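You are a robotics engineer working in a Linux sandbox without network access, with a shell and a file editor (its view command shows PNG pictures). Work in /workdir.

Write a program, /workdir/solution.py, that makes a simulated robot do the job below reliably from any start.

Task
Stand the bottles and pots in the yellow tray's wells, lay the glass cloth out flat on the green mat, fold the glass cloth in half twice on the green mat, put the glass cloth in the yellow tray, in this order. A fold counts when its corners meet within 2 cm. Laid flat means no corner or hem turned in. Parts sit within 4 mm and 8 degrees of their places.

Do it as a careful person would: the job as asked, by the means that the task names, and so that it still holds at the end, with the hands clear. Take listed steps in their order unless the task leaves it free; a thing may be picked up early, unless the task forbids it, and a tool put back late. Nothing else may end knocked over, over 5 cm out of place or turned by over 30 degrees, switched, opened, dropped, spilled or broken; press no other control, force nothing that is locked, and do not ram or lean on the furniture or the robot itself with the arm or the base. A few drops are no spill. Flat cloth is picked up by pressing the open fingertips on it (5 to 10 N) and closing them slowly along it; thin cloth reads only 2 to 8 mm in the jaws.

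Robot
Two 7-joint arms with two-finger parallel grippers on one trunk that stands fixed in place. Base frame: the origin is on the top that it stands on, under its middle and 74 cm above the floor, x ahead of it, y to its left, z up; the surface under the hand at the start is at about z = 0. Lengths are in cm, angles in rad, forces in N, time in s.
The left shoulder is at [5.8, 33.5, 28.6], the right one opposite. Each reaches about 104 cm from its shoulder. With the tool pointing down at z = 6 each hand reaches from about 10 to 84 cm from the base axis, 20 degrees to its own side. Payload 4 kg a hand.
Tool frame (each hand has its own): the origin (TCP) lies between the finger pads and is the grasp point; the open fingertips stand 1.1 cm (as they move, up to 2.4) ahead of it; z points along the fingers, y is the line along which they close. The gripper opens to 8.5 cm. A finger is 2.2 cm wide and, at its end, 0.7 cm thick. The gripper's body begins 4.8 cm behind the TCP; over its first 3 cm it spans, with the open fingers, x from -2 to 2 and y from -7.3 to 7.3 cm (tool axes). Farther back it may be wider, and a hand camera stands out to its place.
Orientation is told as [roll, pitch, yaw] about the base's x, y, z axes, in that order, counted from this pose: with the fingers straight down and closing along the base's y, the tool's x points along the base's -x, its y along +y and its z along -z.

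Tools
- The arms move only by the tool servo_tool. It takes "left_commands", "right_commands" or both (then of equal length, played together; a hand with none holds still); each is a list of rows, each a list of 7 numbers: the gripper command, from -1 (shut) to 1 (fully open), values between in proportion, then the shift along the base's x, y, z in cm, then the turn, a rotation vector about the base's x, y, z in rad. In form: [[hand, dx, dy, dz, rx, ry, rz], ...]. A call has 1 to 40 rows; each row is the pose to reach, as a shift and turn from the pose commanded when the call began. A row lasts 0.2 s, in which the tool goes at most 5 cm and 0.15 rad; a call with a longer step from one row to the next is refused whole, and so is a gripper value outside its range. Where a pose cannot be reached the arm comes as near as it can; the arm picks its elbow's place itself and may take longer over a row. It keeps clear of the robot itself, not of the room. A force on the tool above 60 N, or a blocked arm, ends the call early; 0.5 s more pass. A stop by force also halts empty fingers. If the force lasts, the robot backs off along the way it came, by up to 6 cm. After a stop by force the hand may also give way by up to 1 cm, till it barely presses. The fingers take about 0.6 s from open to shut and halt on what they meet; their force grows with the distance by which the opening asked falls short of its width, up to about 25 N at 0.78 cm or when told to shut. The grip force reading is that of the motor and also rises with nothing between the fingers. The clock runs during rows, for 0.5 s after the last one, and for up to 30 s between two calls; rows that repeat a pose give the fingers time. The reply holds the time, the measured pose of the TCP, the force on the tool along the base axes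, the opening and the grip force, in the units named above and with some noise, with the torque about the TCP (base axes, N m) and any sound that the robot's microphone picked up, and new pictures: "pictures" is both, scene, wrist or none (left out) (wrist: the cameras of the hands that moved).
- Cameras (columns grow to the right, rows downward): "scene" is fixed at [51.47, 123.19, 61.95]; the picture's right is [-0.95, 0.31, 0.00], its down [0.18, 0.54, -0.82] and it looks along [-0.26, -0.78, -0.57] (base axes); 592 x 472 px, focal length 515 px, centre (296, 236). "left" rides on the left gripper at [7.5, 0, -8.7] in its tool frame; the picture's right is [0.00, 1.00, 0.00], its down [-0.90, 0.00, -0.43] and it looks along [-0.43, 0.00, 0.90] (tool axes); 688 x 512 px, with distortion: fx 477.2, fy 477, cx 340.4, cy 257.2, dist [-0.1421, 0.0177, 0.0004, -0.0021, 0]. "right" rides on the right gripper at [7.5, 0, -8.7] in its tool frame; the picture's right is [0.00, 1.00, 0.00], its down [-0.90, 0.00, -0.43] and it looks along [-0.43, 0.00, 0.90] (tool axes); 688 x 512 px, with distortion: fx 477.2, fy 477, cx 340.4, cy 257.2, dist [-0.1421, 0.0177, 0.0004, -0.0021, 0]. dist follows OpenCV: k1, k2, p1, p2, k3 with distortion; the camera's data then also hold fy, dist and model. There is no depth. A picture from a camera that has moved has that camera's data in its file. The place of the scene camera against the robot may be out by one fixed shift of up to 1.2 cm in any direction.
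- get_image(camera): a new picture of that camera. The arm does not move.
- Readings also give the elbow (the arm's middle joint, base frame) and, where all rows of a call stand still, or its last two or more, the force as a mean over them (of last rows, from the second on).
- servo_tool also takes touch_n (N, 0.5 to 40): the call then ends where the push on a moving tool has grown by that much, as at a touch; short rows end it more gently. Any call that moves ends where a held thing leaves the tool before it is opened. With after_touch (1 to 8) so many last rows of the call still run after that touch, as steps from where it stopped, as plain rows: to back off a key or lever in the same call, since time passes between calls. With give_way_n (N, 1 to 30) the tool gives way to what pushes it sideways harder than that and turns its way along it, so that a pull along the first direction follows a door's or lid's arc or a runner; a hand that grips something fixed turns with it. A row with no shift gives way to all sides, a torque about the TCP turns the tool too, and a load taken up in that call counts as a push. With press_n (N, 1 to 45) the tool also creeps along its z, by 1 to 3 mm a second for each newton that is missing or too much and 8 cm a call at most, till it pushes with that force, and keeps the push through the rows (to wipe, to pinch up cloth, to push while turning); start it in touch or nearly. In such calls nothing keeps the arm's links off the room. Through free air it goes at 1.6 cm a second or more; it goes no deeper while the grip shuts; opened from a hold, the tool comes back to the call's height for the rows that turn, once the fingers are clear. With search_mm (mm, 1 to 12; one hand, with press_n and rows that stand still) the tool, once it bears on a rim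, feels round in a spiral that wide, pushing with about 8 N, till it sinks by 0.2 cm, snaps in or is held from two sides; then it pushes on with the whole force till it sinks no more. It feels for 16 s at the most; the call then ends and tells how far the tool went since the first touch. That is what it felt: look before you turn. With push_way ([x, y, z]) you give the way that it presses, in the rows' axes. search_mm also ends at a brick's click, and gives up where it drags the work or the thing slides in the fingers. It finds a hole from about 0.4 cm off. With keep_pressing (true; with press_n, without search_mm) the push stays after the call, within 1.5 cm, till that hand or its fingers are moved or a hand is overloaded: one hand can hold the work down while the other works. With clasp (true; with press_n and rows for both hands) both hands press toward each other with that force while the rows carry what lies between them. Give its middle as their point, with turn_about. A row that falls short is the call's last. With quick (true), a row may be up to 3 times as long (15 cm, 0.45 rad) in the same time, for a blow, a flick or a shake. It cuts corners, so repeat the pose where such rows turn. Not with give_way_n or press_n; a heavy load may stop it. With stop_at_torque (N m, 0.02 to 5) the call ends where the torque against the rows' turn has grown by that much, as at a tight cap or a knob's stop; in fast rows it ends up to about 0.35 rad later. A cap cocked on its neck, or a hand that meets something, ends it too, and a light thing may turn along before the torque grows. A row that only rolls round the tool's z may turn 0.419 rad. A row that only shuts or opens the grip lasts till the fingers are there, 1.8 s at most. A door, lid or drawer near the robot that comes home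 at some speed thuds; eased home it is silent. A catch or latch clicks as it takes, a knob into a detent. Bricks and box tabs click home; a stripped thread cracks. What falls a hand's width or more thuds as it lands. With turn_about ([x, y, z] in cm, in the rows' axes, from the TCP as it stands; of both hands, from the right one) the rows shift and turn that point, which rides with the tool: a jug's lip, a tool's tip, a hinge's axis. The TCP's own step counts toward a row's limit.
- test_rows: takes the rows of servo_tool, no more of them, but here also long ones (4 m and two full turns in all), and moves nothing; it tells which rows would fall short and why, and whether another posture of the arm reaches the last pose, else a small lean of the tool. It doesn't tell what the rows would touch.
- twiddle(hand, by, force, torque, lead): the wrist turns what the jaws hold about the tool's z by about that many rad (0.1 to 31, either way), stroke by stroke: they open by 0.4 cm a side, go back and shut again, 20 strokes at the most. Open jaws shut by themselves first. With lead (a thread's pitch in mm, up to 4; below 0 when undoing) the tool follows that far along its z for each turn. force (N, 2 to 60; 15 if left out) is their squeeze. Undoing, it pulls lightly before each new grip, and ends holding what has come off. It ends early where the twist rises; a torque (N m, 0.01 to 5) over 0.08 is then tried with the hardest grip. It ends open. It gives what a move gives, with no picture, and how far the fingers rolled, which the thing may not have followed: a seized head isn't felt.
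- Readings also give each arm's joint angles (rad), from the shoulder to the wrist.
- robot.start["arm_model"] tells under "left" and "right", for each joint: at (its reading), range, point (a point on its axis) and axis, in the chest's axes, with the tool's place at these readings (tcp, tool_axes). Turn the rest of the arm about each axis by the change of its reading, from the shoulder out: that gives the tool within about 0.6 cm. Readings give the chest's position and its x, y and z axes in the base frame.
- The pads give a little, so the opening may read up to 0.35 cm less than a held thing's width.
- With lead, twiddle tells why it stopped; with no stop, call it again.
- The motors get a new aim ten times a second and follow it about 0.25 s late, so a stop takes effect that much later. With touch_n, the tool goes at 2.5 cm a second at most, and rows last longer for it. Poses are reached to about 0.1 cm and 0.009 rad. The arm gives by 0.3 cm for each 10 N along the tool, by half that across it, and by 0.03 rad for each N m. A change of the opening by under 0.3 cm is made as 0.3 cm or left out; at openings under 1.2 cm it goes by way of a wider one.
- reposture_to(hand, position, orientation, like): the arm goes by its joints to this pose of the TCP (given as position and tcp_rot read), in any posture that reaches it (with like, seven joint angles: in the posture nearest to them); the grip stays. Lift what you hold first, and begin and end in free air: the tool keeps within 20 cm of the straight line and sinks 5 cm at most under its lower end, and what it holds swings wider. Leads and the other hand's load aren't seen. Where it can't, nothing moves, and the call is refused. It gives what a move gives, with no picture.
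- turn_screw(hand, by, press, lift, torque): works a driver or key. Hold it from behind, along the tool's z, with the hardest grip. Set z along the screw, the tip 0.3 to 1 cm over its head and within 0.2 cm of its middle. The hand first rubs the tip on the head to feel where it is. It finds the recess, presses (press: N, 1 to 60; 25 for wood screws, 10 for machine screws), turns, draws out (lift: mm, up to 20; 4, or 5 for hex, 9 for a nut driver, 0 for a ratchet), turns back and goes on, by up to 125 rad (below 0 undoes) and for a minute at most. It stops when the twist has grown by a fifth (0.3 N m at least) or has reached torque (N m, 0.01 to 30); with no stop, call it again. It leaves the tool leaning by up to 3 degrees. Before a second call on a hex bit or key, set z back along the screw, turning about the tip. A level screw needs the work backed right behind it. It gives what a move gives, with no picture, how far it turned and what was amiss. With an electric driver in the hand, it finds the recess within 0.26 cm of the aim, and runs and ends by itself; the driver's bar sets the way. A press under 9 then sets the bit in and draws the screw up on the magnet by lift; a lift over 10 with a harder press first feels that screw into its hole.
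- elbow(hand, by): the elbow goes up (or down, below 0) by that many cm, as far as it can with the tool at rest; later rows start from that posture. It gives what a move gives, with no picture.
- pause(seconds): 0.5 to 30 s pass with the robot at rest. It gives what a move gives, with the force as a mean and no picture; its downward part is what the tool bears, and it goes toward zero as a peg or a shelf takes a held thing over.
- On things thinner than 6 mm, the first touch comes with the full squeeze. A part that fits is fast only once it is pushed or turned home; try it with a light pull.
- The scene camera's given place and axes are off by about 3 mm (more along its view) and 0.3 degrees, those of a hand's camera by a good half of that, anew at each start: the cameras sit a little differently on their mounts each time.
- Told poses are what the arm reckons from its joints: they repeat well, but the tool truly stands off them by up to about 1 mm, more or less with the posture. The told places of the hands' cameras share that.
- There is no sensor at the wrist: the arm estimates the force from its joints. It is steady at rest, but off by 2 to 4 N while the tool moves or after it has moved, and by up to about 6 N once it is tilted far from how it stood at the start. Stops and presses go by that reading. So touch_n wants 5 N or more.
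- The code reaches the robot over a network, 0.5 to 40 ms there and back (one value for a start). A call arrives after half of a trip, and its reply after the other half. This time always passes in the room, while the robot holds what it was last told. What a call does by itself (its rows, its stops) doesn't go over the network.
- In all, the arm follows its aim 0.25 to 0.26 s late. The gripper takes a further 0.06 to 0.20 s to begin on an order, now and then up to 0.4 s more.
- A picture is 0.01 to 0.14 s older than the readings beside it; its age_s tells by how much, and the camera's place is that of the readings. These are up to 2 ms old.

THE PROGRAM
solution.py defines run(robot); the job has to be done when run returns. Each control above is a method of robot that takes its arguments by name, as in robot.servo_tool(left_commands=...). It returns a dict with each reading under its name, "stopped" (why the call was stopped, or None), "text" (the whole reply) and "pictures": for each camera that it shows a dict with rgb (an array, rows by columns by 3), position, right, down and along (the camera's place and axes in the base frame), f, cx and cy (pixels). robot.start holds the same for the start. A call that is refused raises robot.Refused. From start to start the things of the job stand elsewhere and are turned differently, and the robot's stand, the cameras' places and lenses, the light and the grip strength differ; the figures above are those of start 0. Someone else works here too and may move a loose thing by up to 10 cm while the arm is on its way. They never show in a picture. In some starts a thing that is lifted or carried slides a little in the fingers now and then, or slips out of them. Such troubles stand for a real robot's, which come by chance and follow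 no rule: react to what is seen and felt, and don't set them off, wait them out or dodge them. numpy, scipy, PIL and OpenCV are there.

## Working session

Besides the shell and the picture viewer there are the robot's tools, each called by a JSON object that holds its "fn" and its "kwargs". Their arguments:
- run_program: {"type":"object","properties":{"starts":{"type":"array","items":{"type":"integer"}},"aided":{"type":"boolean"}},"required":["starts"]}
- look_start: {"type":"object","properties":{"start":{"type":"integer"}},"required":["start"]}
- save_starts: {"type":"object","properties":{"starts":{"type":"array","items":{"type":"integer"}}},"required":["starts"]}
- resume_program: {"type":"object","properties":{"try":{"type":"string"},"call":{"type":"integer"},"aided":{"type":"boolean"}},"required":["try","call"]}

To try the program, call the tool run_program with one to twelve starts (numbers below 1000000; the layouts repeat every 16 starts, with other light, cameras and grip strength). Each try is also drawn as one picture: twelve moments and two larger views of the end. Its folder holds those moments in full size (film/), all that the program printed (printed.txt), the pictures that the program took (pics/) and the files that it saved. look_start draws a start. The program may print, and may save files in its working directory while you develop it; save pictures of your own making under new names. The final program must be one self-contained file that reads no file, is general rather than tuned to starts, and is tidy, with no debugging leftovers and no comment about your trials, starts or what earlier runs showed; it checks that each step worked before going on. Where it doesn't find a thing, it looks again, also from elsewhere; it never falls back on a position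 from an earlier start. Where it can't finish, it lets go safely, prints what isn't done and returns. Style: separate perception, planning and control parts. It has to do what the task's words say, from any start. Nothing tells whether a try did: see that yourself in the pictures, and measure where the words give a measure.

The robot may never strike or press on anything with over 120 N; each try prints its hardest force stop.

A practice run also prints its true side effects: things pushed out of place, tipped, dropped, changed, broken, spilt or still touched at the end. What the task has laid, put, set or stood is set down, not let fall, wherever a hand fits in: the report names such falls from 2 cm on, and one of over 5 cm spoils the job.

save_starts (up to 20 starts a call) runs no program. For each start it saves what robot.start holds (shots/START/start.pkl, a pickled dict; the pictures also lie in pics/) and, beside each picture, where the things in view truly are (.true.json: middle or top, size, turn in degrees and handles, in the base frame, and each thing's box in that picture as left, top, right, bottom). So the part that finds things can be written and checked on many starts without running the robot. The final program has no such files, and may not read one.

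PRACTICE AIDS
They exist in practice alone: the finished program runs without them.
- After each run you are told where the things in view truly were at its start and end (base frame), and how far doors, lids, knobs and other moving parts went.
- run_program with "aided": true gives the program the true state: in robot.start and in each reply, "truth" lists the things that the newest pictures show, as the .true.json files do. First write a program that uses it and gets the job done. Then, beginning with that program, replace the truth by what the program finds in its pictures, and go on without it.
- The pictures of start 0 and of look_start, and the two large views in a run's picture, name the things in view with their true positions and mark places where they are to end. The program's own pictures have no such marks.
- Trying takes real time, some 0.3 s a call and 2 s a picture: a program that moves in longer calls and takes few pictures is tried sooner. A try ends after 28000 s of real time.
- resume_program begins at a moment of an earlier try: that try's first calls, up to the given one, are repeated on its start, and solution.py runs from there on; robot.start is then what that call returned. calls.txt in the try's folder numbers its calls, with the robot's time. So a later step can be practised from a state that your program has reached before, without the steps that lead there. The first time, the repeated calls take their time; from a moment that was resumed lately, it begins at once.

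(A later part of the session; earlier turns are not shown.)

```bash
cd /workdir; cat src/50_cloth_planning*
```

```text
# ======================================================================================
# Planning: the cloth
# ======================================================================================

RELEASE_OPENING = 2.4
MARGIN = 1.7      # how far inside an edge the outer finger starts a pinch
FLAP = 2.8        # the height from which the edge that hangs from a pinch is laid outward
SMOOTHING = 2.2   # how far the open fingers then draw it outward
OVERHANG = 2.7    # how far the cloth stands over the bench's edge to be taken by its faces
JAW_GAP = 8.4     # the opening with which the fingers go round it there
LEANS = (0.0, -0.25, 0.25, -0.45, 0.45, -0.6, 0.6)
# The tilt of the fingers is told as a level vector: where they point, and by what angle.
TILTS = np.array([tilt for tilt in product(np.linspace(-0.6, 0.6, 25), repeat=2) if norm(tilt) < 0.63])

# A place on the cloth's outline, and the direction into the cloth there.
Edge = namedtuple('Edge', 'xy inward is_tip')
# A pinch: the middle of the open jaws, the direction along which they close, their opening, and how
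# far the hand goes that way meanwhile. The edge is the one that the pinch is measured from, and the
# partner the way from it to the other hand's pinch, if any.
Grip = namedtuple('Grip', 'xy closing opening slide edge partner', defaults=[None])
# The way of a frame that rides with the held cloth, as rows of x, y, z and turn. The frame heads to
# the side on which the cloth lies when it is let go.
Course = namedtuple('Course', 'source steps')
# One hand's part in a move: its pinch, how it holds for it, and the poses that follow.
Part = namedtuple('Part', 'grip hold poses')


def edge_grips(edge, opening=4.4, slews=(0.0, 0.35, -0.35, 0.75, -0.75)):
    """Pinches that gather the edge against an inner finger that stays where it is, the best first."""
    closings = [direction(heading(edge.inward) + slew) for slew in slews]
    return [Grip(edge.xy + MARGIN * edge.inward + opening / 2 * closing, closing, opening, opening / 2, edge) for closing in closings]


def paired(some, others):
    """The pinches of two hands, each with the way to its partner."""
    return [[grip._replace(partner=partners[0].xy - grip.xy) for grip in grips] for grips, partners in ((some, others), (others, some))]


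def root_of(grip):
    return grip.xy + grip.slide * grip.closing


def pose_over(spot, axes, opening, floor):
    """The tool's pose with its fingertips at the spot, or so much higher that they clear the floor."""
    overhang = FINGER_HALF_WIDTH * abs(axes[2, 0]) + (opening / 2 + FINGER_END) * abs(axes[2, 1])
    return at(spot, max(spot[2], floor + overhang)) - fingertip_reach(opening) * axes[:, 2], axes


def pinching_pose(room, grip, hold):
    return pose_over(at(grip.xy), hand_axes(hold.yaw, hold.lean), grip.opening, room.surface(grip.xy))


def dipped_pose(room, grip, hold):
    """A pinching pose with the outer fingertip the lower one, for an edge beside a thicker place."""
    axes = turn(at(left_of(grip.closing)), -0.09 * bool(grip.edge)) @ hand_axes(hold.yaw, hold.lean)
    return pose_over(at(grip.xy + 0.5 * bool(grip.edge) * grip.closing), axes, grip.opening, room.surface(grip.xy))


def can_press(room, hand, grip, hold, spare=0.2):
    pose = pinching_pose(room, grip, hold)
    approach = through([at_safe_height(backed(pose, 8)), backed(pose, 8), pose])
    return room.arms[hand].posture(raised(pose, -0.7)) is not None and room.can_follow(hand, approach) \
        and min(room.hand_clearance(backed(pose, by), grip.opening) for by in (0, 8)) > spare


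def crowding(tilt, grip, turned=0.0):
    """How much more the fingers ought to point at the other hand, so that the wrists keep apart."""
    if grip.partner is None:
        return 0.0
    return np.maximum(0.0, (28 - norm(grip.partner)) / 40 - tilt @ direction(heading(grip.partner) + turned))


def best_lean(room, hand, grip, yaw, turned=0.0, spare=0.2):
    """The cheapest lean with which a hand can press there, and its cost, or None."""
    costs = {lean: abs(lean) + 2.5 * crowding(-lean * direction(yaw + turned), grip, turned) for lean in LEANS}
    return next(((lean, costs[lean]) for lean in sorted(LEANS, key=costs.get) if can_press(room, hand, grip, Hold(yaw + turned, lean), spare)), None)


def pinch_holds(room, hand, grips):
    """The workable pinches, each with its cost and the best hold for it."""
    for rank, grip in enumerate(grips):
        for yaw in heading(grip.closing) + np.array([1, -1]) * np.pi / 2:
            best = abs(wrist_twist(room.arms[hand], grip.xy, yaw)) < 2.85 and best_lean(room, hand, grip, yaw)
            if best:
                yield 2 * best[1] + 0.3 * rank, grip, Hold(yaw, best[0])


def make_course(source, keys):
    keys = np.array(keys, float)
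    legs = [np.linspace(a, b, 2 + int(max(norm(b[:3] - a[:3]) / 4, abs(b[3] - a[3]) / 0.2)))[1:] for a, b in zip(keys, keys[1:])]
    return Course(source, np.vstack([keys[:1]] + legs))


def fingertip_track(course, grip):
    """Where the shut fingertips go (x, y, z) for the pinched cloth to follow a course."""
    held = course.source.to_local(root_of(grip))
    return np.array([at(Frame(step[:2], course.source.yaw + step[3]).to_base(held), step[2]) for step in course.steps])


def suited_tilt(arm, spot, crowded):
    """The tilt with which an arm best reaches a spot, given how much each tilt crowds the other hand."""
    wrists = spot + 33 * np.c_[-TILTS, np.cos(norm(TILTS))]
    costs = norm(TILTS) ** 2 + ((norm(wrists - arm.points[1]) - 42) / 27) ** 2 + 6 * crowded ** 2
    weights = np.exp((costs.min() - costs) / 0.01)
    return weights @ TILTS / weights.sum()


def final_tilts(room, hand, grip, hold, course):
    """The tilts that a hand may end with, and their costs. An edge is let go with both fingertips on
    the bench; a crease best from fingers that point at the cloth, so that it lies down flat."""
    end, turned = fingertip_track(course, grip)[-1], course.steps[-1, 3]
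    if grip.edge is None:
        body = direction(course.source.yaw + turned)
        tilts = [(0.5 - parting + 0.5 * abs(aside), parting * body + aside * left_of(body))
                 for parting in (0.5, 0.25, 0.0) for aside in (0.0, 0.3, -0.3)]
        return sorted(tilts, key=lambda tilt: tilt[0])
    closing = direction(heading(grip.closing) + turned)
    smoothed = grip._replace(xy=end[:2] - (grip.slide + SMOOTHING * (end[2] < 1)) * closing)
    best = best_lean(room, hand, smoothed, hold.yaw, turned, -0.2)
    return [(best[1], -best[0] * direction(hold.yaw + turned))] if best else []


def carrying_poses(arm, grip, hold, course, final_tilt):
    """Poses along a course. The hand turns with the cloth, and tilts the way that suits its reach."""
    gone = np.r_[0, np.cumsum(norm(np.diff(course.steps[:, :3], axis=0)))]
    poses = []
    for spot, turned, way in zip(fingertip_track(course, grip), course.steps[:, 3], gone):
        tilt = -hold.lean * direction(hold.yaw + turned)
        tilt += (suited_tilt(arm, spot, crowding(TILTS, grip, turned)) - tilt) * min(1.0, way / 15)
        tilt += (final_tilt - tilt) * max(0.0, 1 - (gone[-1] - way) / 13)
        axes = turn(at(-left_of(tilt)), norm(tilt)) @ hand_axes(hold.yaw + turned)
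        poses.append(pose_over(spot, axes, 0.0 if grip.edge else RELEASE_OPENING, course.steps[-1, 2]))
    return poses[1:]


def hand_ways(room, hand, grips, course):
    """A hand's first few workable parts along a course, each with its cost and its postures."""
    arm, found = room.arms[hand], []
    for cost, grip, hold in pinch_holds(room, hand, grips):
        start = arm.posture(pinching_pose(room, grip, hold))
        for extra, tilt in final_tilts(room, hand, grip, hold, course) if start is not None else ():
            poses = carrying_poses(arm, grip, hold, course, tilt)
            clear = backed(poses[-1], 5)
            postures = room.postures_along(hand, poses + [blend(clear, at_safe_height(clear), share) for share in (0, 0.5, 1)], start)
            if postures and all(room.hand_clearance(pose, RELEASE_OPENING) > 0.2 for pose in poses[::-2]):
                found.append((cost + extra, Part(grip, hold, poses), [start] + postures))
                break
        if len(found) == 4:
            break
    return found


def hovering_pose(room, part):
    return backed(pinching_pose(room, part.grip, part.hold), 8)


def entry_order(room, poses):
    """The order in which the hands can swing in from their parking places to over their poses, or None."""
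    postures = {hand: room.arms[hand].posture(at_safe_height(pose)) for hand, pose in poses.items()}
    if len(poses) == 1:
        return list(poses)
    for first, second in (HANDS, HANDS[::-1]):
        if room.swing_is_clear(second, room.parked[second], postures[second], room.arms[first].balls(postures[first], OPEN)):
            return first, second
    return None


def plan_parts(room, grips, course):
    """The cheapest parts for the hands that keep the arms apart: {hand: part} or None."""
    ways = []
    for hand in grips:
        ways.append(hand_ways(room, hand, grips[hand], course))
        if not ways[-1]:
            return None
    for choice in sorted(product(*ways), key=lambda choice: sum(way[0] for way in choice)):
        parts, steps = {hand: way[1] for hand, way in zip(grips, choice)}, list(zip(*(way[2] for way in choice)))
        if all(room.arms_apart({**room.parked, **dict(zip(grips, postures))}, 4.0) > 2.5 for postures in steps[::2]) \
                and entry_order(room, {hand: hovering_pose(room, part) for hand, part in parts.items()}):
            return parts
    return None


# A way to take the cloth up: the possible pinches for one hand or two, a frame that heads from
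# there into the cloth, the length that will hang from the fingers, and how promising it is.
Pickup = namedtuple('Pickup', 'name grips source drop rating', defaults=[0.0])


def descent(room, goal, drop):
    """The steps of a lay, each as the way still to go and the height. Toward the robot, the cloth is let
    down in front of the bench and drawn in over its edge, which strokes it flat. Any other way, the
    hanging hem touches down gently and trails, so that it cannot tuck under."""
    if goal.yaw == 0:
        edge, low = room.bench_edge - goal.origin[0], max(5.5, drop - 12)
        return [(edge + 4, drop + 4), (edge + 4, low), (edge - 2, low - 0.5), (4, 4)]
    return [(drop + 4.5, drop + 3), (drop + 4, drop + 1), (drop - 1, drop - 2), (drop - 5, drop - 5.5), (3, 3.5)]


def lay_course(room, pickup, goal):
    """Lifts the cloth till it hangs free, and draws it down so that the pickup's frame ends at the goal."""
    source, drop = pickup.source, pickup.drop
    swing, ahead, steps = wrap(goal.yaw - source.yaw), direction(goal.yaw), descent(room, goal, drop)
    peeled, hung, high = source.origin + 0.3 * drop * unit(room.cloth.centre - source.origin), goal.origin + steps[0][0] * ahead, steps[0][1]
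    roomy = np.maximum(hung, [room.arms['left'].base[0] + 18, -np.inf])
    lift = [(*peeled, 0.7 * drop, 0.1 * swing), (*(0.7 * peeled + 0.3 * roomy), high, 0.3 * swing), (*roomy, high, swing)] + [(*hung, high, swing)] * 2
    if pickup.name == 'crease':
        lift, landing = [(*source.origin, high, 0)], [(0, MAT_TOP + 0.6)]
    else:
        landing = [(0, FLAP), (SMOOTHING - 0.5, MAT_TOP + 0.4)]
    return make_course(source, [(*source.origin, 0, 0), (*source.origin, 3, 0)] + lift
                       + [(*(goal.origin + way * ahead), z, swing) for way, z in steps + landing])


def plan_lay(room, pickup, goals):
    """The easiest way to lay the cloth at one of the goals: ({hand: part}, goal) or None."""
    options = []
    for hands, (rank, goal) in product((HANDS, HANDS[::-1]), enumerate(goals)):
        course = lay_course(room, pickup, goal)
        tracks = {hand: fingertip_track(course, grips[0]) for hand, grips in zip(hands, pickup.grips)}
        reach = np.array([norm(track[:, :2] - room.arms[hand].base) for hand, track in tracks.items()])
        crossed = len(tracks) == 2 and (tracks['left'] - tracks['right'])[:, 1].min() < -8
        if reach.max() < 83 and reach.min() > 11 and not crossed:
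            options.append((abs(course.steps[-1, 3]) + np.abs(reach - 45).max() / 15 + 0.3 * rank, hands, course, goal))
    for _, hands, course, goal in sorted(options, key=lambda option: option[0])[:6]:
        parts = plan_parts(room, dict(zip(hands, pickup.grips)), course)
        if parts:
            return parts, goal
    return None


# --- Spreading -------------------------------------------------------------------------

def flat_places(room):
    """Places for the middle of the cloth's back hem on the mat, clear of the left arm's column."""
    base, play = room.arms['left'].base, (MAT_SIDE - CLOTH_SIDE) / 2 - 0.5
    x = np.clip(room.mat.origin[0] + MAT_SIDE / 2 - CLOTH_SIDE - 0.5, base[0] + 5.5, base[0] + 8.5)
    y = np.clip((base[1] + room.mat.origin[1]) / 2 + 1, room.mat.origin[1] - play, room.mat.origin[1] + play)
    return [Frame(np.array([x + ahead, y + aside]), 0.0) for ahead, aside in ((0, 0), (0, -1.5), (0, 1.5), (1.5, 0), (1.5, -2), (1.5, 2))]


def work_places(room, pickup):
    """Places on the free bench beside the mat, where both hands get at all sides of the cloth."""
    front, y = room.bench_edge - 2, room.mat.origin[1] - 36
    if pickup.name == 'single':
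        places = [(front - 17, y + 25, -1), (front - 17, y - 17, 1), (front - 12, y + 25, -1), (front - 12, y - 17, 1)]
    else:
        places = [(max(front - CLOTH_SIDE, 13), y, 0), (front, y, 2), (front, y - 2.5, 2), (front - 15, y + 15, -1), (front - 15, y - 15, 1)]
    return [Frame(np.array(xy), quarters * np.pi / 2) for *xy, quarters in places]


def tip_edge(tip):
    return Edge(tip.xy, tip.inward, True)


def corner_likeness(tip):
    return 1.5 * tip.square - 3 * max(0.0, tip.angle - 1.7)


def pair_pickup(cloth, first, last):
    """The two ends of a stretch of the outline, rated by how much it looks like a whole hem."""
    stretch = cloth.points[cloth.stretch(first, 0, (last - first) % len(cloth.points) * cloth.STEP)]
    length, along = norm(stretch[-1] - stretch[0]), unit(stretch[-1] - stretch[0])
    astray = cross2(along, stretch - stretch[0])
    rating = 0.25 * astray.min() - 0.6 * astray.max() - 0.3 * max(0.0, CLOTH_SIDE - 2 - length) - 8 * max(0.0, length - CLOTH_SIDE - 0.8)
    tips = [next((tip for tip in cloth.tips if tip.index == index), None) for index in (first, last)]
    rating += sum(2 + corner_likeness(tip) if tip else -4 for tip in tips)
    edges = [tip_edge(tip) if tip else Edge(xy, unit(left_of(along) + aside * along), False)
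             for tip, xy, aside in zip(tips, stretch[[0, -1]], (0.6, -0.6))]
    corners = sum(tip.square for tip in tips if tip)
    whole = all(tips) and length > CLOTH_SIDE - 2.5 and corners + (cloth.area > 0.77 * CLOTH_SIDE ** 2) >= 2
    source = Frame((edges[0].xy + edges[1].xy) / 2, heading(left_of(unit(edges[1].xy - edges[0].xy))))
    drop = np.hypot(CLOTH_SIDE, CLOTH_SIDE - length) - 2.5
    return Pickup('hem' if whole else 'pair', paired(*map(edge_grips, edges)), source, drop, rating)


def pair_pickups(cloth):
    """Pairs of places that may be the ends of a hem: two tips, or a tip and a place a hem's length along its flank."""
    pairs = [(first.index, last.index) for first, last in permutations(cloth.tips, 2)]
    for tip, side in product(cloth.tips, (1, -1)):
        flank = cloth.stretch(tip.index, 0, 1.3 * side * CLOTH_SIDE)
        end = flank[np.argmax(norm(cloth.points[flank] - tip.xy) > CLOTH_SIDE - 1.7)]
        if cloth.sure[end] and all(norm(other.xy - cloth.points[end]) > 3 for other in cloth.tips):
            pairs.append((tip.index, end)[::side])
    return [pair_pickup(cloth, first, last) for first, last in pairs
            if (last - first) % len(cloth.points) * cloth.STEP < 1.3 * CLOTH_SIDE and norm(cloth.points[last] - cloth.points[first]) > 20]


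def single_pickups(cloth, bonus):
    """Places for one hand. Drawn out by a tip, a heap becomes a kite with a true corner at its far end."""
    edges = [(tip_edge(tip), 0.5 * corner_likeness(tip) + 0.05 * norm(tip.xy - cloth.centre) - 3) for tip in cloth.tips] \
        + [(Edge(xy, unit(cloth.centre - xy), False), -7.0) for xy in cloth.points[cloth.sure][::60]]
    return [Pickup('single', [edge_grips(edge)], Frame(edge.xy, heading(edge.inward)), np.sqrt(2) * CLOTH_SIDE - 4, rating + bonus)
            for edge, rating in edges]


def places_of(pickup):
    return np.array([grips[0].edge.xy for grips in pickup.grips])


def idle_lays(areas):
    """How many lays in a row have left the cloth bunched, and hardly more open than it had been."""
    idle = 0
    for lay in range(1, len(areas)):
        idle = (idle + 1) * (areas[lay] < min(max(areas[:lay]) + 70, 0.8 * CLOTH_SIDE ** 2))
    return idle


def plan_spreading(room, tried, idle):
    """The most promising pickup with a lay for it. A whole hem goes on the mat if it can. What was tried
    lately, as places of pinches, counts for less, and so do two hands after some idle lays."""
    def promise(option):
        (pickup, _, bonus), places = option, places_of(option[0])
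        return pickup.rating + bonus - 2 * sum(len(old) == len(places) and cdist(old, places).min(0).max() < 3 for old in tried)

    pickups = sorted(pair_pickups(room.cloth), key=lambda pickup: -pickup.rating)[:8] + single_pickups(room.cloth, 2.7 * idle)
    options = [(pickup, work_places(room, pickup), 0.0) for pickup in pickups] \
        + [(pickup, flat_places(room), 2.5 + 0.3 * np.cos(pickup.source.yaw)) for pickup in pickups
           if pickup.name == 'hem' and abs(pickup.source.yaw) < 2.2]
    for pickup, goals, _ in sorted(options, key=promise, reverse=True):
        plan = plan_lay(room, pickup, goals)
        if plan:
            return pickup, plan
    raise Trouble('the hands find no way to spread the cloth')


# Strokes over a corner: how far inside it the inner finger holds the cloth down, and the openings that
# the outer finger goes through. One draws out what is bunched or turned over; the other bends a
# corner down that stands up.
Stroke = namedtuple('Stroke', 'inside openings')
IRONING, CRIMPING = Stroke(6.6, (1.3, 8.0)), Stroke(4.3, (0.3, 3.7, 0.0, 3.7))


def plan_stroke(room, corner, stroke):
    """A hand for a stroke. Where it has to lean, the lower side of its fingertips goes over the corner."""
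    first, widest = stroke.openings[0], max(stroke.openings)
    for lean, slew, hand, side in product(LEANS, (0.0, 0.3, -0.3), HANDS, (1, -1)):
        closing = direction(heading(room.cloth.centre - corner) + slew)
        hold = Hold(heading(closing) + side * np.pi / 2, lean)
        root = corner + stroke.inside * closing - 0.8 * np.sign(lean) * direction(hold.yaw)
        grips = [Grip(root - opening / 2 * closing, closing, opening, 0.0, None) for opening in (first, widest)]
        if abs(wrist_twist(room.arms[hand], root, hold.yaw)) < 2.85 and all(can_press(room, hand, grip, hold, 0.4) for grip in grips):
            return {hand: Part(grips[0], hold, [])}
    return None


# --- Folding and stowing -----------------------------------------------------------------

def crease_pickup(middle, across, opening, offsets):
    """Pinches on the line that halves the cloth. Lifted there, its halves hang side by side."""
    grips = [[Grip(middle + offset * left_of(across), across, opening, 0.0, None)] for offset in offsets]
    return Pickup('crease', grips, Frame(middle, heading(across)), (CLOTH_SIDE - opening) / 2)


def plan_first_fold(room, shape):
    """Both hands lift the line across the cloth's middle, and draw it in from the bench's front."""
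    pickup = crease_pickup(shape.frame.origin, shape.frame.axes[0], 4.0, np.array([-1, 1]) * (CLOTH_SIDE / 2 - 2.2))
    x, y = room.mat.origin[0] + MAT_SIDE / 2 - pickup.drop - 1.8, flat_places(room)[0].origin[1]
    goals = [Frame(np.array([x, y + aside]), 0.0) for aside in (0, 2, 4) if y + aside < room.mat.origin[1] + 4.5]
    return plan_lay(room, pickup, goals)


def edge_place(room, shape):
    """The place at which a folded cloth stands with one end over the bench's edge. A strip that lies
    across is turned so that its crease comes to the right."""
    xy = room.bench_edge + OVERHANG - shape.size.max() / 2, 0.6 * room.arms['left'].base[1] + 0.4 * room.mat.origin[1] - 2
    return Frame(np.array(xy), np.pi / 2 * (shape.size[1] > shape.size[0] + 3))


def tray_place(room):
    return Frame(room.tray.to_base(RECESS_AT), wrap(4 * room.tray.yaw) / 4)


def lies_over_edge(room, shape):
    goal = edge_place(room, shape)
    return np.abs(shape.corners[1:3, 0] - room.bench_edge - OVERHANG).max() < 0.55 \
        and goal.yaw == 0 and abs(shape.frame.origin[1] - goal.origin[1]) < 2


def slide_course(room, shape, goal):
    """The cloth's way along the bench, on which no corner goes farther over the edge than it has to."""
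    start, turned, steps = shape.frame, goal.yaw - shape.frame.yaw, []
    limits = np.array([shape.corners[:, 0].max(), room.bench_edge + OVERHANG + 0.5])
    for share in np.linspace(0, 1, 3 + min(32, int(max(norm(goal.origin - start.origin), abs(turned) / 0.06)))):
        frame = Frame(start.origin + share * (goal.origin - start.origin), start.yaw + share * turned)
        beyond = frame.to_base(shape.size * SQUARE)[:, 0].max() - max(limits @ (1 - share, share), limits[1])
        steps.append((frame.origin[0] - max(0.0, beyond), frame.origin[1], MAT_TOP, share * turned))
    return Course(start, np.array(steps))


def plan_slide(room, shape, goal):
    """Open fingertips that press on the cloth slide and turn it to the goal."""
    steps = slide_course(room, shape, goal).steps
    turned = steps[-1, 3]
    closings = shape.frame.yaw + np.pi / 2 * (shape.size[0] < 20) + np.array([0, 0.8, -0.8, 1.57])
    for lean, hand, closing, side in product(LEANS, HANDS, closings, (1, -1)):
        grip, hold = Grip(shape.frame.origin, direction(closing), 7.0, 0.0, None), Hold(closing + side * np.pi / 2, lean)
        if abs(wrist_twist(room.arms[hand], grip.xy, hold.yaw + turned / 2)) < 2.8 - abs(turned) / 2 and can_press(room, hand, grip, hold):
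            poses = [pose_over(step[:3], hand_axes(hold.yaw + step[3], lean), grip.opening, MAT_TOP) for step in steps]
            tested = [raised(pose, -0.7) for pose in poses[::3]] + [backed(poses[-1], 5)]
            if room.can_follow(hand, tested) and all(room.hand_clearance(pose, grip.opening) > 0.2 for pose in tested):
                return {hand: Part(grip, hold, poses)}
    return None


# A hand's way with cloth that it takes by its faces, one finger under the part that stands over
# the bench's edge: the poses with open jaws before, with shut jaws, and with the jaws ajar after,
# how far ajar, and the posture from which the arm can go through them all.
Reach = namedtuple('Reach', 'approach carry retreat ajar posture', defaults=[None])


def pose_under(spot, axes, opening):
    """The tool's pose with the tip of its lower finger at the spot."""
    return spot - fingertip_reach(opening) * axes[:, 2] + opening / 2 * np.sign(axes[2, 1]) * axes[:, 1], axes


def first_workable(room, hand, reaches):
    for reach in reaches:
        backward = through(reach.approach + reach.carry + reach.retreat)[::-1]
        postures = room.postures_along(hand, backward, room.arms[hand].posture(backward[0]))
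        if postures and all(room.hand_clearance(pose, opening) > 0
                            for poses, opening in ((reach.carry, 1.0), (reach.retreat, reach.ajar)) for pose in poses):
            return reach._replace(posture=postures[-1])
    return None


def page_turn(room, shape, side, slope, camera, ajar=1.6):
    """A hand takes the strip's front corner on that side, and turns it over onto the back corner."""
    frame, (length, width) = shape.frame, shape.size
    outward, aside = side * frame.axes[1], side * (width / 2 - 2.8)
    half = (room.bench_edge + 1.7 - frame.to_base((0, aside))[0]) / frame.axes[0, 0]

    def place(share):
        angle = np.pi * share
        axes = reaching_axes(heading(-outward) - side * (0.05 + 0.15 * np.cos(angle)), slope, camera) @ turn(UP, side * angle)
        local = half * np.cos(angle) + 0.1 * share, aside
        return at(frame.to_base(local), 0.35 * length * abs(np.sin(angle)) ** (1 + share / 2) + 0.5 + 0.8 * share), axes

    (start, first), (end, last) = place(0), place(1)
    under = pose_under(start - at(0.4 * frame.axes[0], 4.9), first, JAW_GAP)
    approach = [at_safe_height(shifted(under, 6 * outward)), shifted(under, 6 * outward), under, pose_under(start, first, JAW_GAP)]
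    carry = [pose_under(*place(share), 0.0) for share in np.linspace(0, 1, 15)]
    retreat = [pose_under(end + at(way * outward, z), last, ajar) for way, z in ((0, 0.1), (1, 0.3), (4.5, 0.5), (7, 6))]
    return Reach(approach, carry, retreat, ajar)


def plan_second_fold(room, shape):
    """Both hands take the strip's end from its two sides, and turn it over like a page.
    The hand at the crease comes first."""
    reaches = {hand: first_workable(room, hand, (page_turn(room, shape, side, *way) for way in product((0.6, 0.7, 0.8), (-1, 1))))
               for hand, side in (('right', -1), ('left', 1))}
    return reaches if all(reaches.values()) else None


def drag_to_tray(room, shape, camera, slope, ajar=4.0):
    """The hand takes the packet's front edge, turns the packet toward the tray and draws it in over the
    rim. It keeps low all the way, for the layers of a hanging packet would slip."""
    centre, yaw = shape.frame.origin, shape.frame.yaw
    held = (room.bench_edge + 0.8 - centre[0]) / np.cos(yaw)
    recess = room.tray.to_base(RECESS_AT)
    way = room.tray.axes[1] * np.sign(room.tray.axes[1] @ (recess - centre))
    rim, end = recess - (RECESS_SIDE / 2 + 0.5) * way, recess + (held - 0.8) * way
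    swing = heading(rim - 11 * way - centre)
    keys = [(centre + held * direction(yaw), 0.6, yaw, 0.8)] \
        + [(centre + held * direction(angle), 2.5, angle, 0.9) for angle in np.linspace(yaw, swing, 7)] \
        + [(rim - 11 * way, 2.8, (swing + heading(way)) / 2, 1.0), (rim - 4 * way, 5.0, heading(way), 1.1),
           (rim + 4 * way, 5.2, heading(way), slope - 0.1), (end - 3 * way, 3.7, heading(way), slope), (end, 1.3, heading(way), slope)]
    carry = [pose_under(at(xy, z), reaching_axes(angle + np.pi, steep, camera), 0.0) for xy, z, angle, steep in keys]
    under = pose_under(at(keys[0][0], -3.0), carry[0][1], JAW_GAP)
    outside = shifted(under, 4.5 * direction(yaw))
    approach = [(at(under[0], SAFE_HEIGHT), reaching_axes(yaw + np.pi, 1.3, camera)), raised(outside, 5), outside, under,
                raised(under, 3.6)]
    retreat = [pose_under(at(end + on * way, z), carry[-1][1], ajar) for on, z in ((0.5, 1.3), (2.2, 2.6), (3.5, 5), (4, 9))]
    return Reach(approach, carry, retreat, ajar)


def plan_stow(room, shape):
    reach = first_workable(room, 'left', (drag_to_tray(room, shape, camera, slope) for slope, camera in product((1.2, 1.3, 1.4, 1.5), (1, -1))))
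    return reach and {'left': reach}
```

```bash
cd /workdir; cat src/80_job_cloth* src/90_run* src/60_control*
```

```text
# ======================================================================================
# The job: the cloth
# ======================================================================================

class Folder:
    """Spreads, folds and stows the cloth."""

    def __init__(self, scout):
        self.scout, self.rig, self.room = scout, scout.rig, scout.room
        self.expected = None
        self.folds = 0        # how many folds the cloth should have by now
        self.tried = []       # the places of the latest pinches for spreading
        self.areas = []       # what the cloth covered before each lay, since it last hung from one hand
        self.stroked = []     # the corners that were stroked since the cloth was last laid
        self.rejected = 0     # how often it lay on the mat, but not flat enough

    def look_at_cloth(self):
        """The cloth's outline from a view centred on it."""
        room, guess = self.room, self.expected
        self.scout.park('right')
        if guess is None:
            guess = room.cloth.centre if room.cloth else room.mat.to_base((5, -35))
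        for spot in [guess] + self.scout.search_spots(guess):
            for _ in range(3):
                view = self.scout.overview(np.minimum(spot - [6, 0], [room.bench_edge - 22, np.inf]), 58, 0.28)
                cloth = find_cloth(view, room.cloth_ground, spot)
                if cloth is None:
                    break
                room.cloth, self.expected = cloth, None
                if (cloth.sure | (cloth.points[:, 0] > room.bench_edge - 1.2)).mean() > 0.98 or norm(cloth.centre - spot) < 3:
                    return cloth
                spot = cloth.centre
        raise Trouble('the cloth is not to be seen')

    def look_at_corner(self, corner):
        """How blunt a corner looks from outside, where one that stands up shows as well as one turned in."""
        room = self.room
        inward = unit(room.cloth.centre - corner)
        view = self.scout.overview(corner + 4 * inward, 30, 0.7, yaw=heading(inward * [0.5, 1]))
        cloth = find_cloth(view, room.cloth_ground, corner, 15.0)
        if cloth is None or not cloth.lies_like(room.cloth):
            raise Trouble('the cloth is no longer where it lay')
        return cloth.bluntness(corner)

    def look_closely(self, hand, part):
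        """How far the hand's own camera shows the pinch's place from where it was planned."""
        room, grip = self.room, part.grip
        cloth = find_cloth(self.rig.look(hand), room.cloth_ground, grip.xy, 12.0)
        xy = cloth and grip.edge and cloth.locate(grip.edge, 2.2)
        if xy is not None and room.hand_clearance(shifted(pinching_pose(room, grip, part.hold), xy - grip.edge.xy), grip.opening) > -0.2:
            return xy - grip.edge.xy
        if cloth is None or cloth.distance(grip.xy) > 0 or not cloth.lies_like(room.cloth):
            raise Trouble('the cloth is no longer where it lay')
        return np.zeros(2)

    def reach_for(self, parts):
        """Brings the open fingertips to just over the cloth; gives each hand's shift from its plan."""
        rig, room = self.rig, self.room
        hovers = {hand: hovering_pose(room, part) for hand, part in parts.items()}
        order = entry_order(room, hovers)
        if order[0] == 'right':
            self.scout.park('left')
        for hand in order:
            rig.travel(hand, at_safe_height(hovers[hand]), None)
        rig.move({hand: [pose] for hand, pose in hovers.items()}, opening=max(part.grip.opening for part in parts.values()))
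        shifts = {hand: self.look_closely(hand, part) for hand, part in parts.items()}
        self.touch_down({hand: shifted(pinching_pose(room, part.grip, part.hold), shifts[hand]) for hand, part in parts.items()})
        return shifts

    def touch_down(self, poses):
        self.rig.move({hand: [raised(pose, 3.5)] for hand, pose in poses.items()})
        self.rig.try_move({hand: [raised(pose, 0.5)] for hand, pose in poses.items()}, speed=5, touch_n=8)

    def stroke(self, steps, closings, force):
        """Presses the fingertips down and takes them through steps of (opening, shift along the closing)."""
        rig = self.rig
        rig.send({hand: [(backed(shifted(rig.aim[hand], way * closing), min(0, fingertip_reach(opening) - fingertip_reach(steps[0][0]))), opening)
                         for opening, way in steps] for hand, closing in closings.items()}, press_n=force, push_way=[0, 0, -1])

    def pinch(self, parts):
        """Closes the pressed fingertips slowly along the cloth, so that a ridge rises between them.
        Gives the parts of the hands that have too little."""
        grip = next(iter(parts.values())).grip
        shares = np.r_[0, 0, np.linspace(0, 1, 1 + int(grip.opening / 0.45)), 1, 1, 1]
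        self.stroke([((1 - s) * grip.opening, s * grip.slide) for s in shares], {hand: part.grip.closing for hand, part in parts.items()}, 8)
        return {hand: part for hand, part in parts.items() if self.rig.opening(hand) < 0.13}

    def take_hold(self, parts, shifts):
        """Pinches the cloth, a second time with a hand that comes up empty, and lifts it a little."""
        rig, missed = self.rig, self.pinch(parts)
        if missed:
            rig.try_move({hand: [raised(rig.aim[hand], 0.6)] for hand in missed}, speed=3)
            rig.fingers(missed, [1.5, 3.0] + [next(iter(missed.values())).grip.opening] * 2)
            self.touch_down({hand: shifted(dipped_pose(self.room, part.grip, part.hold), shifts[hand]) for hand, part in missed.items()})
            self.pinch(missed)
        pressed = {hand: rig.aim[hand] for hand in parts}
        if min(map(rig.opening, parts)) > 0.08:
            rig.try_move({hand: [raised(pose, 2)] for hand, pose in pressed.items()}, speed=5)
            if min(map(rig.opening, parts)) > 0.08 and not rig.state['stopped']:
                return
            rig.try_move({hand: [raised(pose, 0.4)] for hand, pose in pressed.items()}, speed=5, touch_n=8)
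        self.unpinch(parts)
        raise Trouble('the cloth is not in the fingers')

    def unpinch(self, parts):
        """Opens the pressed fingertips, which draws the ridge flat again, and strokes an edge outward."""
        grip = next(iter(parts.values())).grip
        closings = {hand: self.rig.aim[hand][1][:2, 1] * np.sign(left_of(direction(part.hold.yaw)) @ part.grip.closing)
                    for hand, part in parts.items()}
        steps = [(s * grip.opening, -s * grip.slide) for s in np.r_[0, 0, np.linspace(0, 1, 1 + int(grip.opening / 0.65))]]
        self.stroke(steps + [(grip.opening, -grip.slide - s * SMOOTHING * (grip.slide > 0 and self.folds == 0)) for s in (0.25, 0.5, 0.75, 1, 1)], closings, 5)

    def iron(self, parts, stroke):
        """Takes one fingertip over a corner while the other holds the cloth."""
        self.reach_for(parts)
        (hand, part), = parts.items()
        legs = [np.r_[np.linspace(a, b, 2 + int(abs(b - a) / 0.55)), b, b] for a, b in zip(stroke.openings, stroke.openings[1:])]
        self.stroke([(opening, (part.grip.opening - opening) / 2) for opening in np.concatenate([[part.grip.opening] * 2] + legs)], {hand: part.grip.closing}, 6)
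        self.let_go([hand])

    def slide(self, parts):
        """Presses the open fingertips on the cloth, and slides it along the bench under them."""
        self.reach_for(parts)
        (hand, part), = parts.items()
        height, poses = self.rig.aim[hand][0][2], part.poses[:1] * 3 + part.poses + part.poses[-1:]
        self.expected = part.poses[-1][0][:2]
        self.rig.send({hand: [((at(position, height), axes), part.grip.opening) for position, axes in poses]}, press_n=8, push_way=[0, 0, -1])
        self.let_go([hand])

    def carry_from_edge(self, reaches):
        """Takes the cloth by its faces where it stands over the bench's edge, carries it, and lets it go
        with one hand after the other."""
        rig = self.rig
        for hand in sorted(reaches):
            rig.travel(hand, reaches[hand].approach[0], JAW_GAP, reaches[hand].posture)
        if rig.try_move({hand: reach.approach[1:] for hand, reach in reaches.items()}, speed=8, touch_n=20):
            rig.ease({hand: reach.carry[0] for hand, reach in reaches.items()}, 0.0)
        if not all(0.08 < rig.opening(hand) < 1.2 for hand in reaches):
            rig.ease({hand: reach.approach[-1] for hand, reach in reaches.items() if rig.asked[hand] < 1} or rig.aim, JAW_GAP)
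            rig.move({hand: reach.approach[-2::-1] for hand, reach in reaches.items()}, speed=8)
            raise Trouble('the cloth is not in the fingers')
        self.expected = np.mean([reach.carry[-1][0][:2] for reach in reaches.values()], axis=0)
        try:
            self.follow({hand: reach.carry[1:] for hand, reach in reaches.items()}, 9)
        except Trouble:
            self.let_go(list(reaches))
            raise
        for hand, reach in reaches.items():
            rig.ease({hand: reach.retreat[0]}, reach.ajar)
            rig.try_move({hand: reach.retreat[1:]}, speed=5)

    def follow(self, paths, speed):
        """Moves the hands along their paths, and on to the end if the cloth slips from one of them.
        Where they are held up, they take the cloth back the way they came."""
        rig, done = self.rig, 0
        while not rig.try_move({hand: poses[done:] for hand, poses in paths.items()}, speed):
            done += np.argmin(sum(norm(np.array([pose[0] for pose in poses[done:]]) - rig.aim[hand][0]) for hand, poses in paths.items())) + 1
            if 'held thing' not in str(rig.state['stopped']):
                rig.try_move({hand: poses[:max(1, done - 1)][::-1] for hand, poses in paths.items()}, speed)
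                raise Trouble('the hands were held up with the cloth')

    def let_go(self, hands):
        rig = self.rig
        if any(rig.asked[hand] < RELEASE_OPENING for hand in hands):
            rig.fingers(hands, [1.2, RELEASE_OPENING, RELEASE_OPENING])
        rig.try_move({hand: [backed(rig.aim[hand], 5)] for hand in hands}, speed=8)

    def perform(self, plan, speed):
        """Pinches the cloth, takes it along the planned way and lets it go."""
        parts, goal = plan
        shifts = self.reach_for(parts)
        try:
            self.take_hold(parts, shifts)
            self.expected = goal.to_base((CLOTH_SIDE / 3, 0))
            self.follow({hand: [shifted(pose, shifts[hand] * 0.6 ** step) for step, pose in enumerate(part.poses)]
                         for hand, part in parts.items()}, speed)
            if all(part.grip.edge for part in parts.values()):
                self.unpinch(parts)
        finally:
            self.let_go(list(parts))

    def spread(self):
        """Lifts the cloth by the most promising places and lays it down again."""
        self.areas.append(self.room.cloth.area)
        pickup, plan = plan_spreading(self.room, self.tried, idle_lays(self.areas))
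        self.folds, self.stroked, self.tried = 0, [], self.tried[-5:] + [places_of(pickup)]
        if pickup.name == 'single':
            self.areas = []
        self.perform(plan, 14)
        if pickup.name != 'hem':
            self.tried.append(plan[1].to_base(pickup.source.to_local(places_of(pickup))))

    def folds_seen(self, shape):
        """How many good folds a shape shows, of those that were made: 0 for the flat cloth, or None."""
        for folds in range(self.folds + 1):
            excess = np.sort(shape.size) - FOLDED_SIZES[folds]
            if excess.min() > -1.0 and excess.max() < 0.9 and shape.misfit < (2.5, 1.3, 1.0)[folds] and shape.blunt.max() < (3.6, 1.6, 1.15)[folds]:
                return folds
        return None

    def lies_on_mat(self, shape):
        mat = self.room.mat
        unavoidable = max(0.0, mat.to_local(flat_places(self.room)[0].origin)[0] + CLOTH_SIDE - MAT_SIDE / 2)
        return box_distance(mat.to_local(shape.corners), MAT_SIDE / 2).max() < unavoidable + 2.0

    def lies_in_tray(self, shape):
        return box_distance(self.room.tray.to_local(shape.corners) - RECESS_AT, RECESS_SIDE / 2).max() < 0.3

    def mend_corner(self, corners, stroke, most):
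        """Strokes one of the corners that has had fewer strokes than that. Tells whether it did."""
        for corner in corners:
            parts = sum(norm(corner - done) < 8 for done in self.stroked) < most and plan_stroke(self.room, corner, stroke)
            if parts:
                self.stroked.append(corner)
                self.iron(parts, stroke)
                return True
        return False

    def finish_flat(self, shape):
        """Mends a corner that is bunched or stands up, or else makes the first fold if the cloth lies flat
        enough. What several lays have not improved passes more easily."""
        if self.mend_corner(shape.corners[shape.blunt > 0.75], IRONING, 1):
            return
        flaws = np.array([self.look_at_corner(corner) for corner in shape.corners])
        if self.mend_corner(shape.corners[(flaws > 0.75) | (shape.blunt > 1.1)], CRIMPING, 2):
            return
        plan = max(shape.misfit, *shape.blunt, *flaws) < 1.1 + 0.2 * max(0, self.rejected - 2) and plan_first_fold(self.room, shape)
        if not plan:
            self.rejected += 1
            return self.spread()
        self.folds = 1
        self.perform(plan, 9)

    def work_from_edge(self, shape):
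        """Folds the strip or stows the packet from the bench's edge, or first slides it there.
        A packet that has got partly into the tray is slid the rest of the way."""
        room = self.room
        reaches = lies_over_edge(room, shape) and (plan_second_fold if self.folds == 1 else plan_stow)(room, shape)
        if reaches:
            self.folds = 2
            return self.carry_from_edge(reaches)
        in_tray = self.folds == 2 and norm(shape.frame.origin - tray_place(room).origin) < RECESS_SIDE / 2
        parts = plan_slide(room, shape, tray_place(room) if in_tray else edge_place(room, shape))
        return self.slide(parts) if parts else self.spread()

    def advance(self):
        """Looks at the cloth and does the next thing that it needs. Tells whether it lies folded in the tray."""
        shape = self.look_at_cloth().as_rectangle(self.room.bench_edge)
        folds = self.folds_seen(shape)
        self.folds = folds or 0
        if folds == 2:
            self.scout.find_the_tray()
            if self.lies_in_tray(shape):
                return True
        if folds:
            self.work_from_edge(shape)
        elif folds == 0 and self.lies_on_mat(shape):
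            self.finish_flat(shape)
        else:
            self.spread()
        return False




# ======================================================================================
# The job as a whole
# ======================================================================================

def persist(step, recover, tries):
    """Repeats a step till it tells that it is done."""
    for _ in range(tries):
        try:
            if step():
                return True
        except Trouble as trouble:
            print(f'{trouble}; looking again')
            try:
                recover()
            except Trouble as trouble:
                print(trouble)
    return False


def run(robot):
    scout = Scout(Rig(robot))
    packer, folder = Packer(scout), Folder(scout)
    stages = [('finding the mat and the tray', scout.look_round, 4),
              ('standing the bottles and pots in their wells', packer.advance, 24),
              ('spreading, folding and stowing the cloth', folder.advance, 90),
              ('checking the wells once more', packer.advance, 8)]
    for done, (_, step, tries) in enumerate(stages):
        if not persist(step, packer.recover, tries):
            print('not done:', '; '.join(stage[0] for stage in stages[done:]))
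            return
    print('done')
# ======================================================================================
# Control
# ======================================================================================

ROW_TIME = 0.2


def grip_command(opening):
    return float(np.clip(2 * opening / OPEN - 1, -1, 1))


class Rig:
    """The robot: moves in absolute poses, and pictures with the robot's own parts masked."""

    def __init__(self, robot):
        self.robot, self.state = robot, robot.start
        self.arms = {hand: Arm(robot.start, hand) for hand in HANDS}
        self.room = Room(self.arms)
        self.aim = {hand: self.pose(hand) for hand in HANDS}
        self.asked = {hand: 0.0 if self.opening(hand) < 1 else self.opening(hand) for hand in HANDS}
        self.mount_error = {hand: np.zeros(6) for hand in HANDS}
        self.mat_colour = dict.fromkeys(HANDS, USUAL_MAT_COLOUR)

    def pose(self, hand):
        axes = Rotation.from_euler('xyz', self.state[hand + '_tcp_rot']).as_matrix() @ FINGERS_DOWN
        return np.array(self.state[hand + '_position'], float), axes

    def joints(self, hand):
        return np.array(self.state[hand + '_joint angles'], float)

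    def opening(self, hand):
        return float(self.state[hand + '_opening'])

    def look(self, hand, target=None):
        """A picture in which the robot is masked, but for the parts that lie beyond the target."""
        view = View(self.robot.get_image(camera=hand)['pictures'][hand], self.mount_error[hand])
        view.hide(placed(finger_balls(self.opening(hand)) + [0, 0, 0, 0.2], self.pose(hand)))
        for name, arm in self.arms.items():
            view.hide(arm.column_balls(), np.inf if target is None else norm(target - view.eye))
            view.hide(arm.link_balls(self.joints(name)) if name == hand else arm.balls(self.joints(name), self.opening(name)))
        green = view.green_colour()
        if green is not None:
            self.mat_colour[hand] = green
        view.balance(self.mat_colour[hand])
        return view

    def send(self, rows, **options):
        """One call: rows is {hand: [(pose, opening), ...]}. Tells whether it ran to its end."""
        commands = {hand + '_commands': [[grip_command(opening), *map(float, pose[0] - self.aim[hand][0]),
                                          *map(float, turn_between(self.aim[hand][1], pose[1]))]
                                         for pose, opening in steps] for hand, steps in rows.items()}
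        try:
            self.state = self.robot.servo_tool(**commands, **options)
        except self.robot.Refused as why:
            raise Trouble(f'a move was refused ({why})')
        arrived = not self.state['stopped']
        for hand, steps in rows.items():
            goal, self.asked[hand] = steps[-1]
            position, axes = self.pose(hand)
            miss = norm(position - goal[0])
            if 'press_n' not in options and (miss > 0.8 or norm(turn_between(axes, goal[1])) > 0.06):
                arrived = False
            self.aim[hand] = goal if arrived and miss < 0.15 else (position, axes)
        return arrived

    def play(self, rows, **options):
        """Any number of rows, in as many calls as they need."""
        while len(next(iter(rows.values()))):
            count = min(40, *[sum(np.cumprod([norm(turn_between(self.aim[hand][1], pose[1])) < 2.6 for pose, _ in steps]))
                              for hand, steps in rows.items()])
            if not self.send({hand: steps[:count] for hand, steps in rows.items()}, **options):
                return False
            rows = {hand: steps[count:] for hand, steps in rows.items()}
        return True

    def try_move(self, paths, speed=20.0, opening=None, **options):
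        """Moves each hand through its poses, all hands in step. Tells whether they arrived."""
        rows, now = {hand: [] for hand in paths}, dict(self.aim)
        for goals in zip(*paths.values()):
            legs = {hand: (now[hand], goal) for hand, goal in zip(paths, goals)}
            count = max(len(between(*leg, speed * ROW_TIME, 0.13)) for leg in legs.values())
            for hand, (start, goal) in legs.items():
                rows[hand] += [(blend(start, goal, share), self.asked[hand] if opening is None else opening)
                               for share in np.arange(1, count + 1) / count]
                now[hand] = goal
        return self.play(rows, **options)

    def move(self, paths, speed=20.0, opening=None, **options):
        if not self.try_move(paths, speed, opening, **options):
            raise Trouble(f'a hand did not get there ({self.state["stopped"] or "out of reach"})')

    def shift(self, hands, by, speed=20.0, opening=None):
        self.move({hand: [(self.aim[hand][0] + by, self.aim[hand][1])] for hand in hands}, speed, opening)

    def fingers(self, hands, openings, **options):
        """Takes the fingers through the openings, one to a row, with the hands at rest."""
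        return self.send({hand: [(self.aim[hand], opening) for opening in openings] for hand in hands}, **options)

    def ease(self, goals, opening):
        """Takes the hands to their nearby goals and the fingers to the opening, in step."""
        shares = np.r_[np.linspace(0, 1, 9)[1:], 1, 1]
        return self.send({hand: [(blend(self.aim[hand], goal, s), (1 - s) * self.asked[hand] + s * opening) for s in shares]
                          for hand, goal in goals.items()})

    def rise(self, hand, opening=None):
        if self.aim[hand][0][2] < SAFE_HEIGHT - 1:
            self.try_move({hand: [at_safe_height(self.aim[hand])]}, opening=opening)

    def roll(self, hand, by):
        """A quick start on a swing that turns the wrist far."""
        position, axes = self.aim[hand]
        steps = np.linspace(0, by, 2 + int(abs(by) / 0.38))[1:]
        with suppress(Trouble):
            self.play({hand: [((position, axes @ turn(UP, step)), self.asked[hand]) for step in steps]})

    def swing_is_clear(self, hand, start, end):
        other = HANDS[hand == HANDS[0]]
        return self.room.swing_is_clear(hand, start, end, self.arms[other].balls(self.joints(other), self.opening(other)))

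    def way_is_clear(self, hand, pose):
        joints = self.arms[hand].posture(at_safe_height(pose))
        return joints is not None and self.swing_is_clear(hand, self.joints(hand), joints)

    def reposture(self, hand, joints):
        """One leg of a swing; by plain rows where the robot finds no way of its own."""
        arm, now = self.arms[hand], self.joints(hand)
        position, axes = arm.forward(joints)[0]
        angles = Rotation.from_matrix(axes @ FINGERS_DOWN).as_euler('xyz')
        try:
            self.state = self.robot.reposture_to(hand=hand, position=position.tolist(), orientation=angles.tolist(), like=joints.tolist())
            self.aim[hand] = self.pose(hand)
        except self.robot.Refused:
            if self.swing_is_clear(hand, now, joints):
                self.try_move({hand: [arm.forward(step)[0] for step in np.linspace(now, joints, 9)[1:]]})
        if norm(self.aim[hand][0] - position) > 1:
            raise Trouble(f'the {hand} arm found no way')

    def swing(self, hand, joints):
        """Goes straight to a posture, in legs that keep the tool near a straight line."""
        arm, now = self.arms[hand], self.joints(hand)
        rolled = np.r_[now[:6], joints[6]]
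        if abs(joints[6] - now[6]) > 1 and self.swing_is_clear(hand, now, rolled) and self.swing_is_clear(hand, rolled, joints):
            self.roll(hand, (joints[6] - now[6]) * np.sign(arm.pivots[6] @ arm.tool[1][:, 2]))
        for step in np.linspace(self.joints(hand), joints, 2 + int(np.abs(joints - now)[:6].max() / 1.2))[1:]:
            self.reposture(hand, step)

    def travel(self, hand, pose, opening=OPEN, joints=None):
        """Takes a hand up, over by its joints, and down to the pose. With no opening it keeps its grip."""
        high = at_safe_height(pose)
        joints = self.arms[hand].posture(high) if joints is None else joints
        if joints is None:
            raise Trouble(f'the {hand} arm cannot reach {np.round(pose[0])}')
        self.rise(hand)
        if not self.swing_is_clear(hand, self.joints(hand), joints):
            for end in (self.joints(hand), joints):
                self.swing(hand, np.r_[0.6 * end[0], 0.25, 0, 1.4, 0, 1.2, end[6]])
        self.swing(hand, joints)
        if pose[0][2] < high[0][2] or (opening is not None and abs(self.opening(hand) - opening) > 0.3):
            self.move({hand: [pose]}, opening=opening)
```

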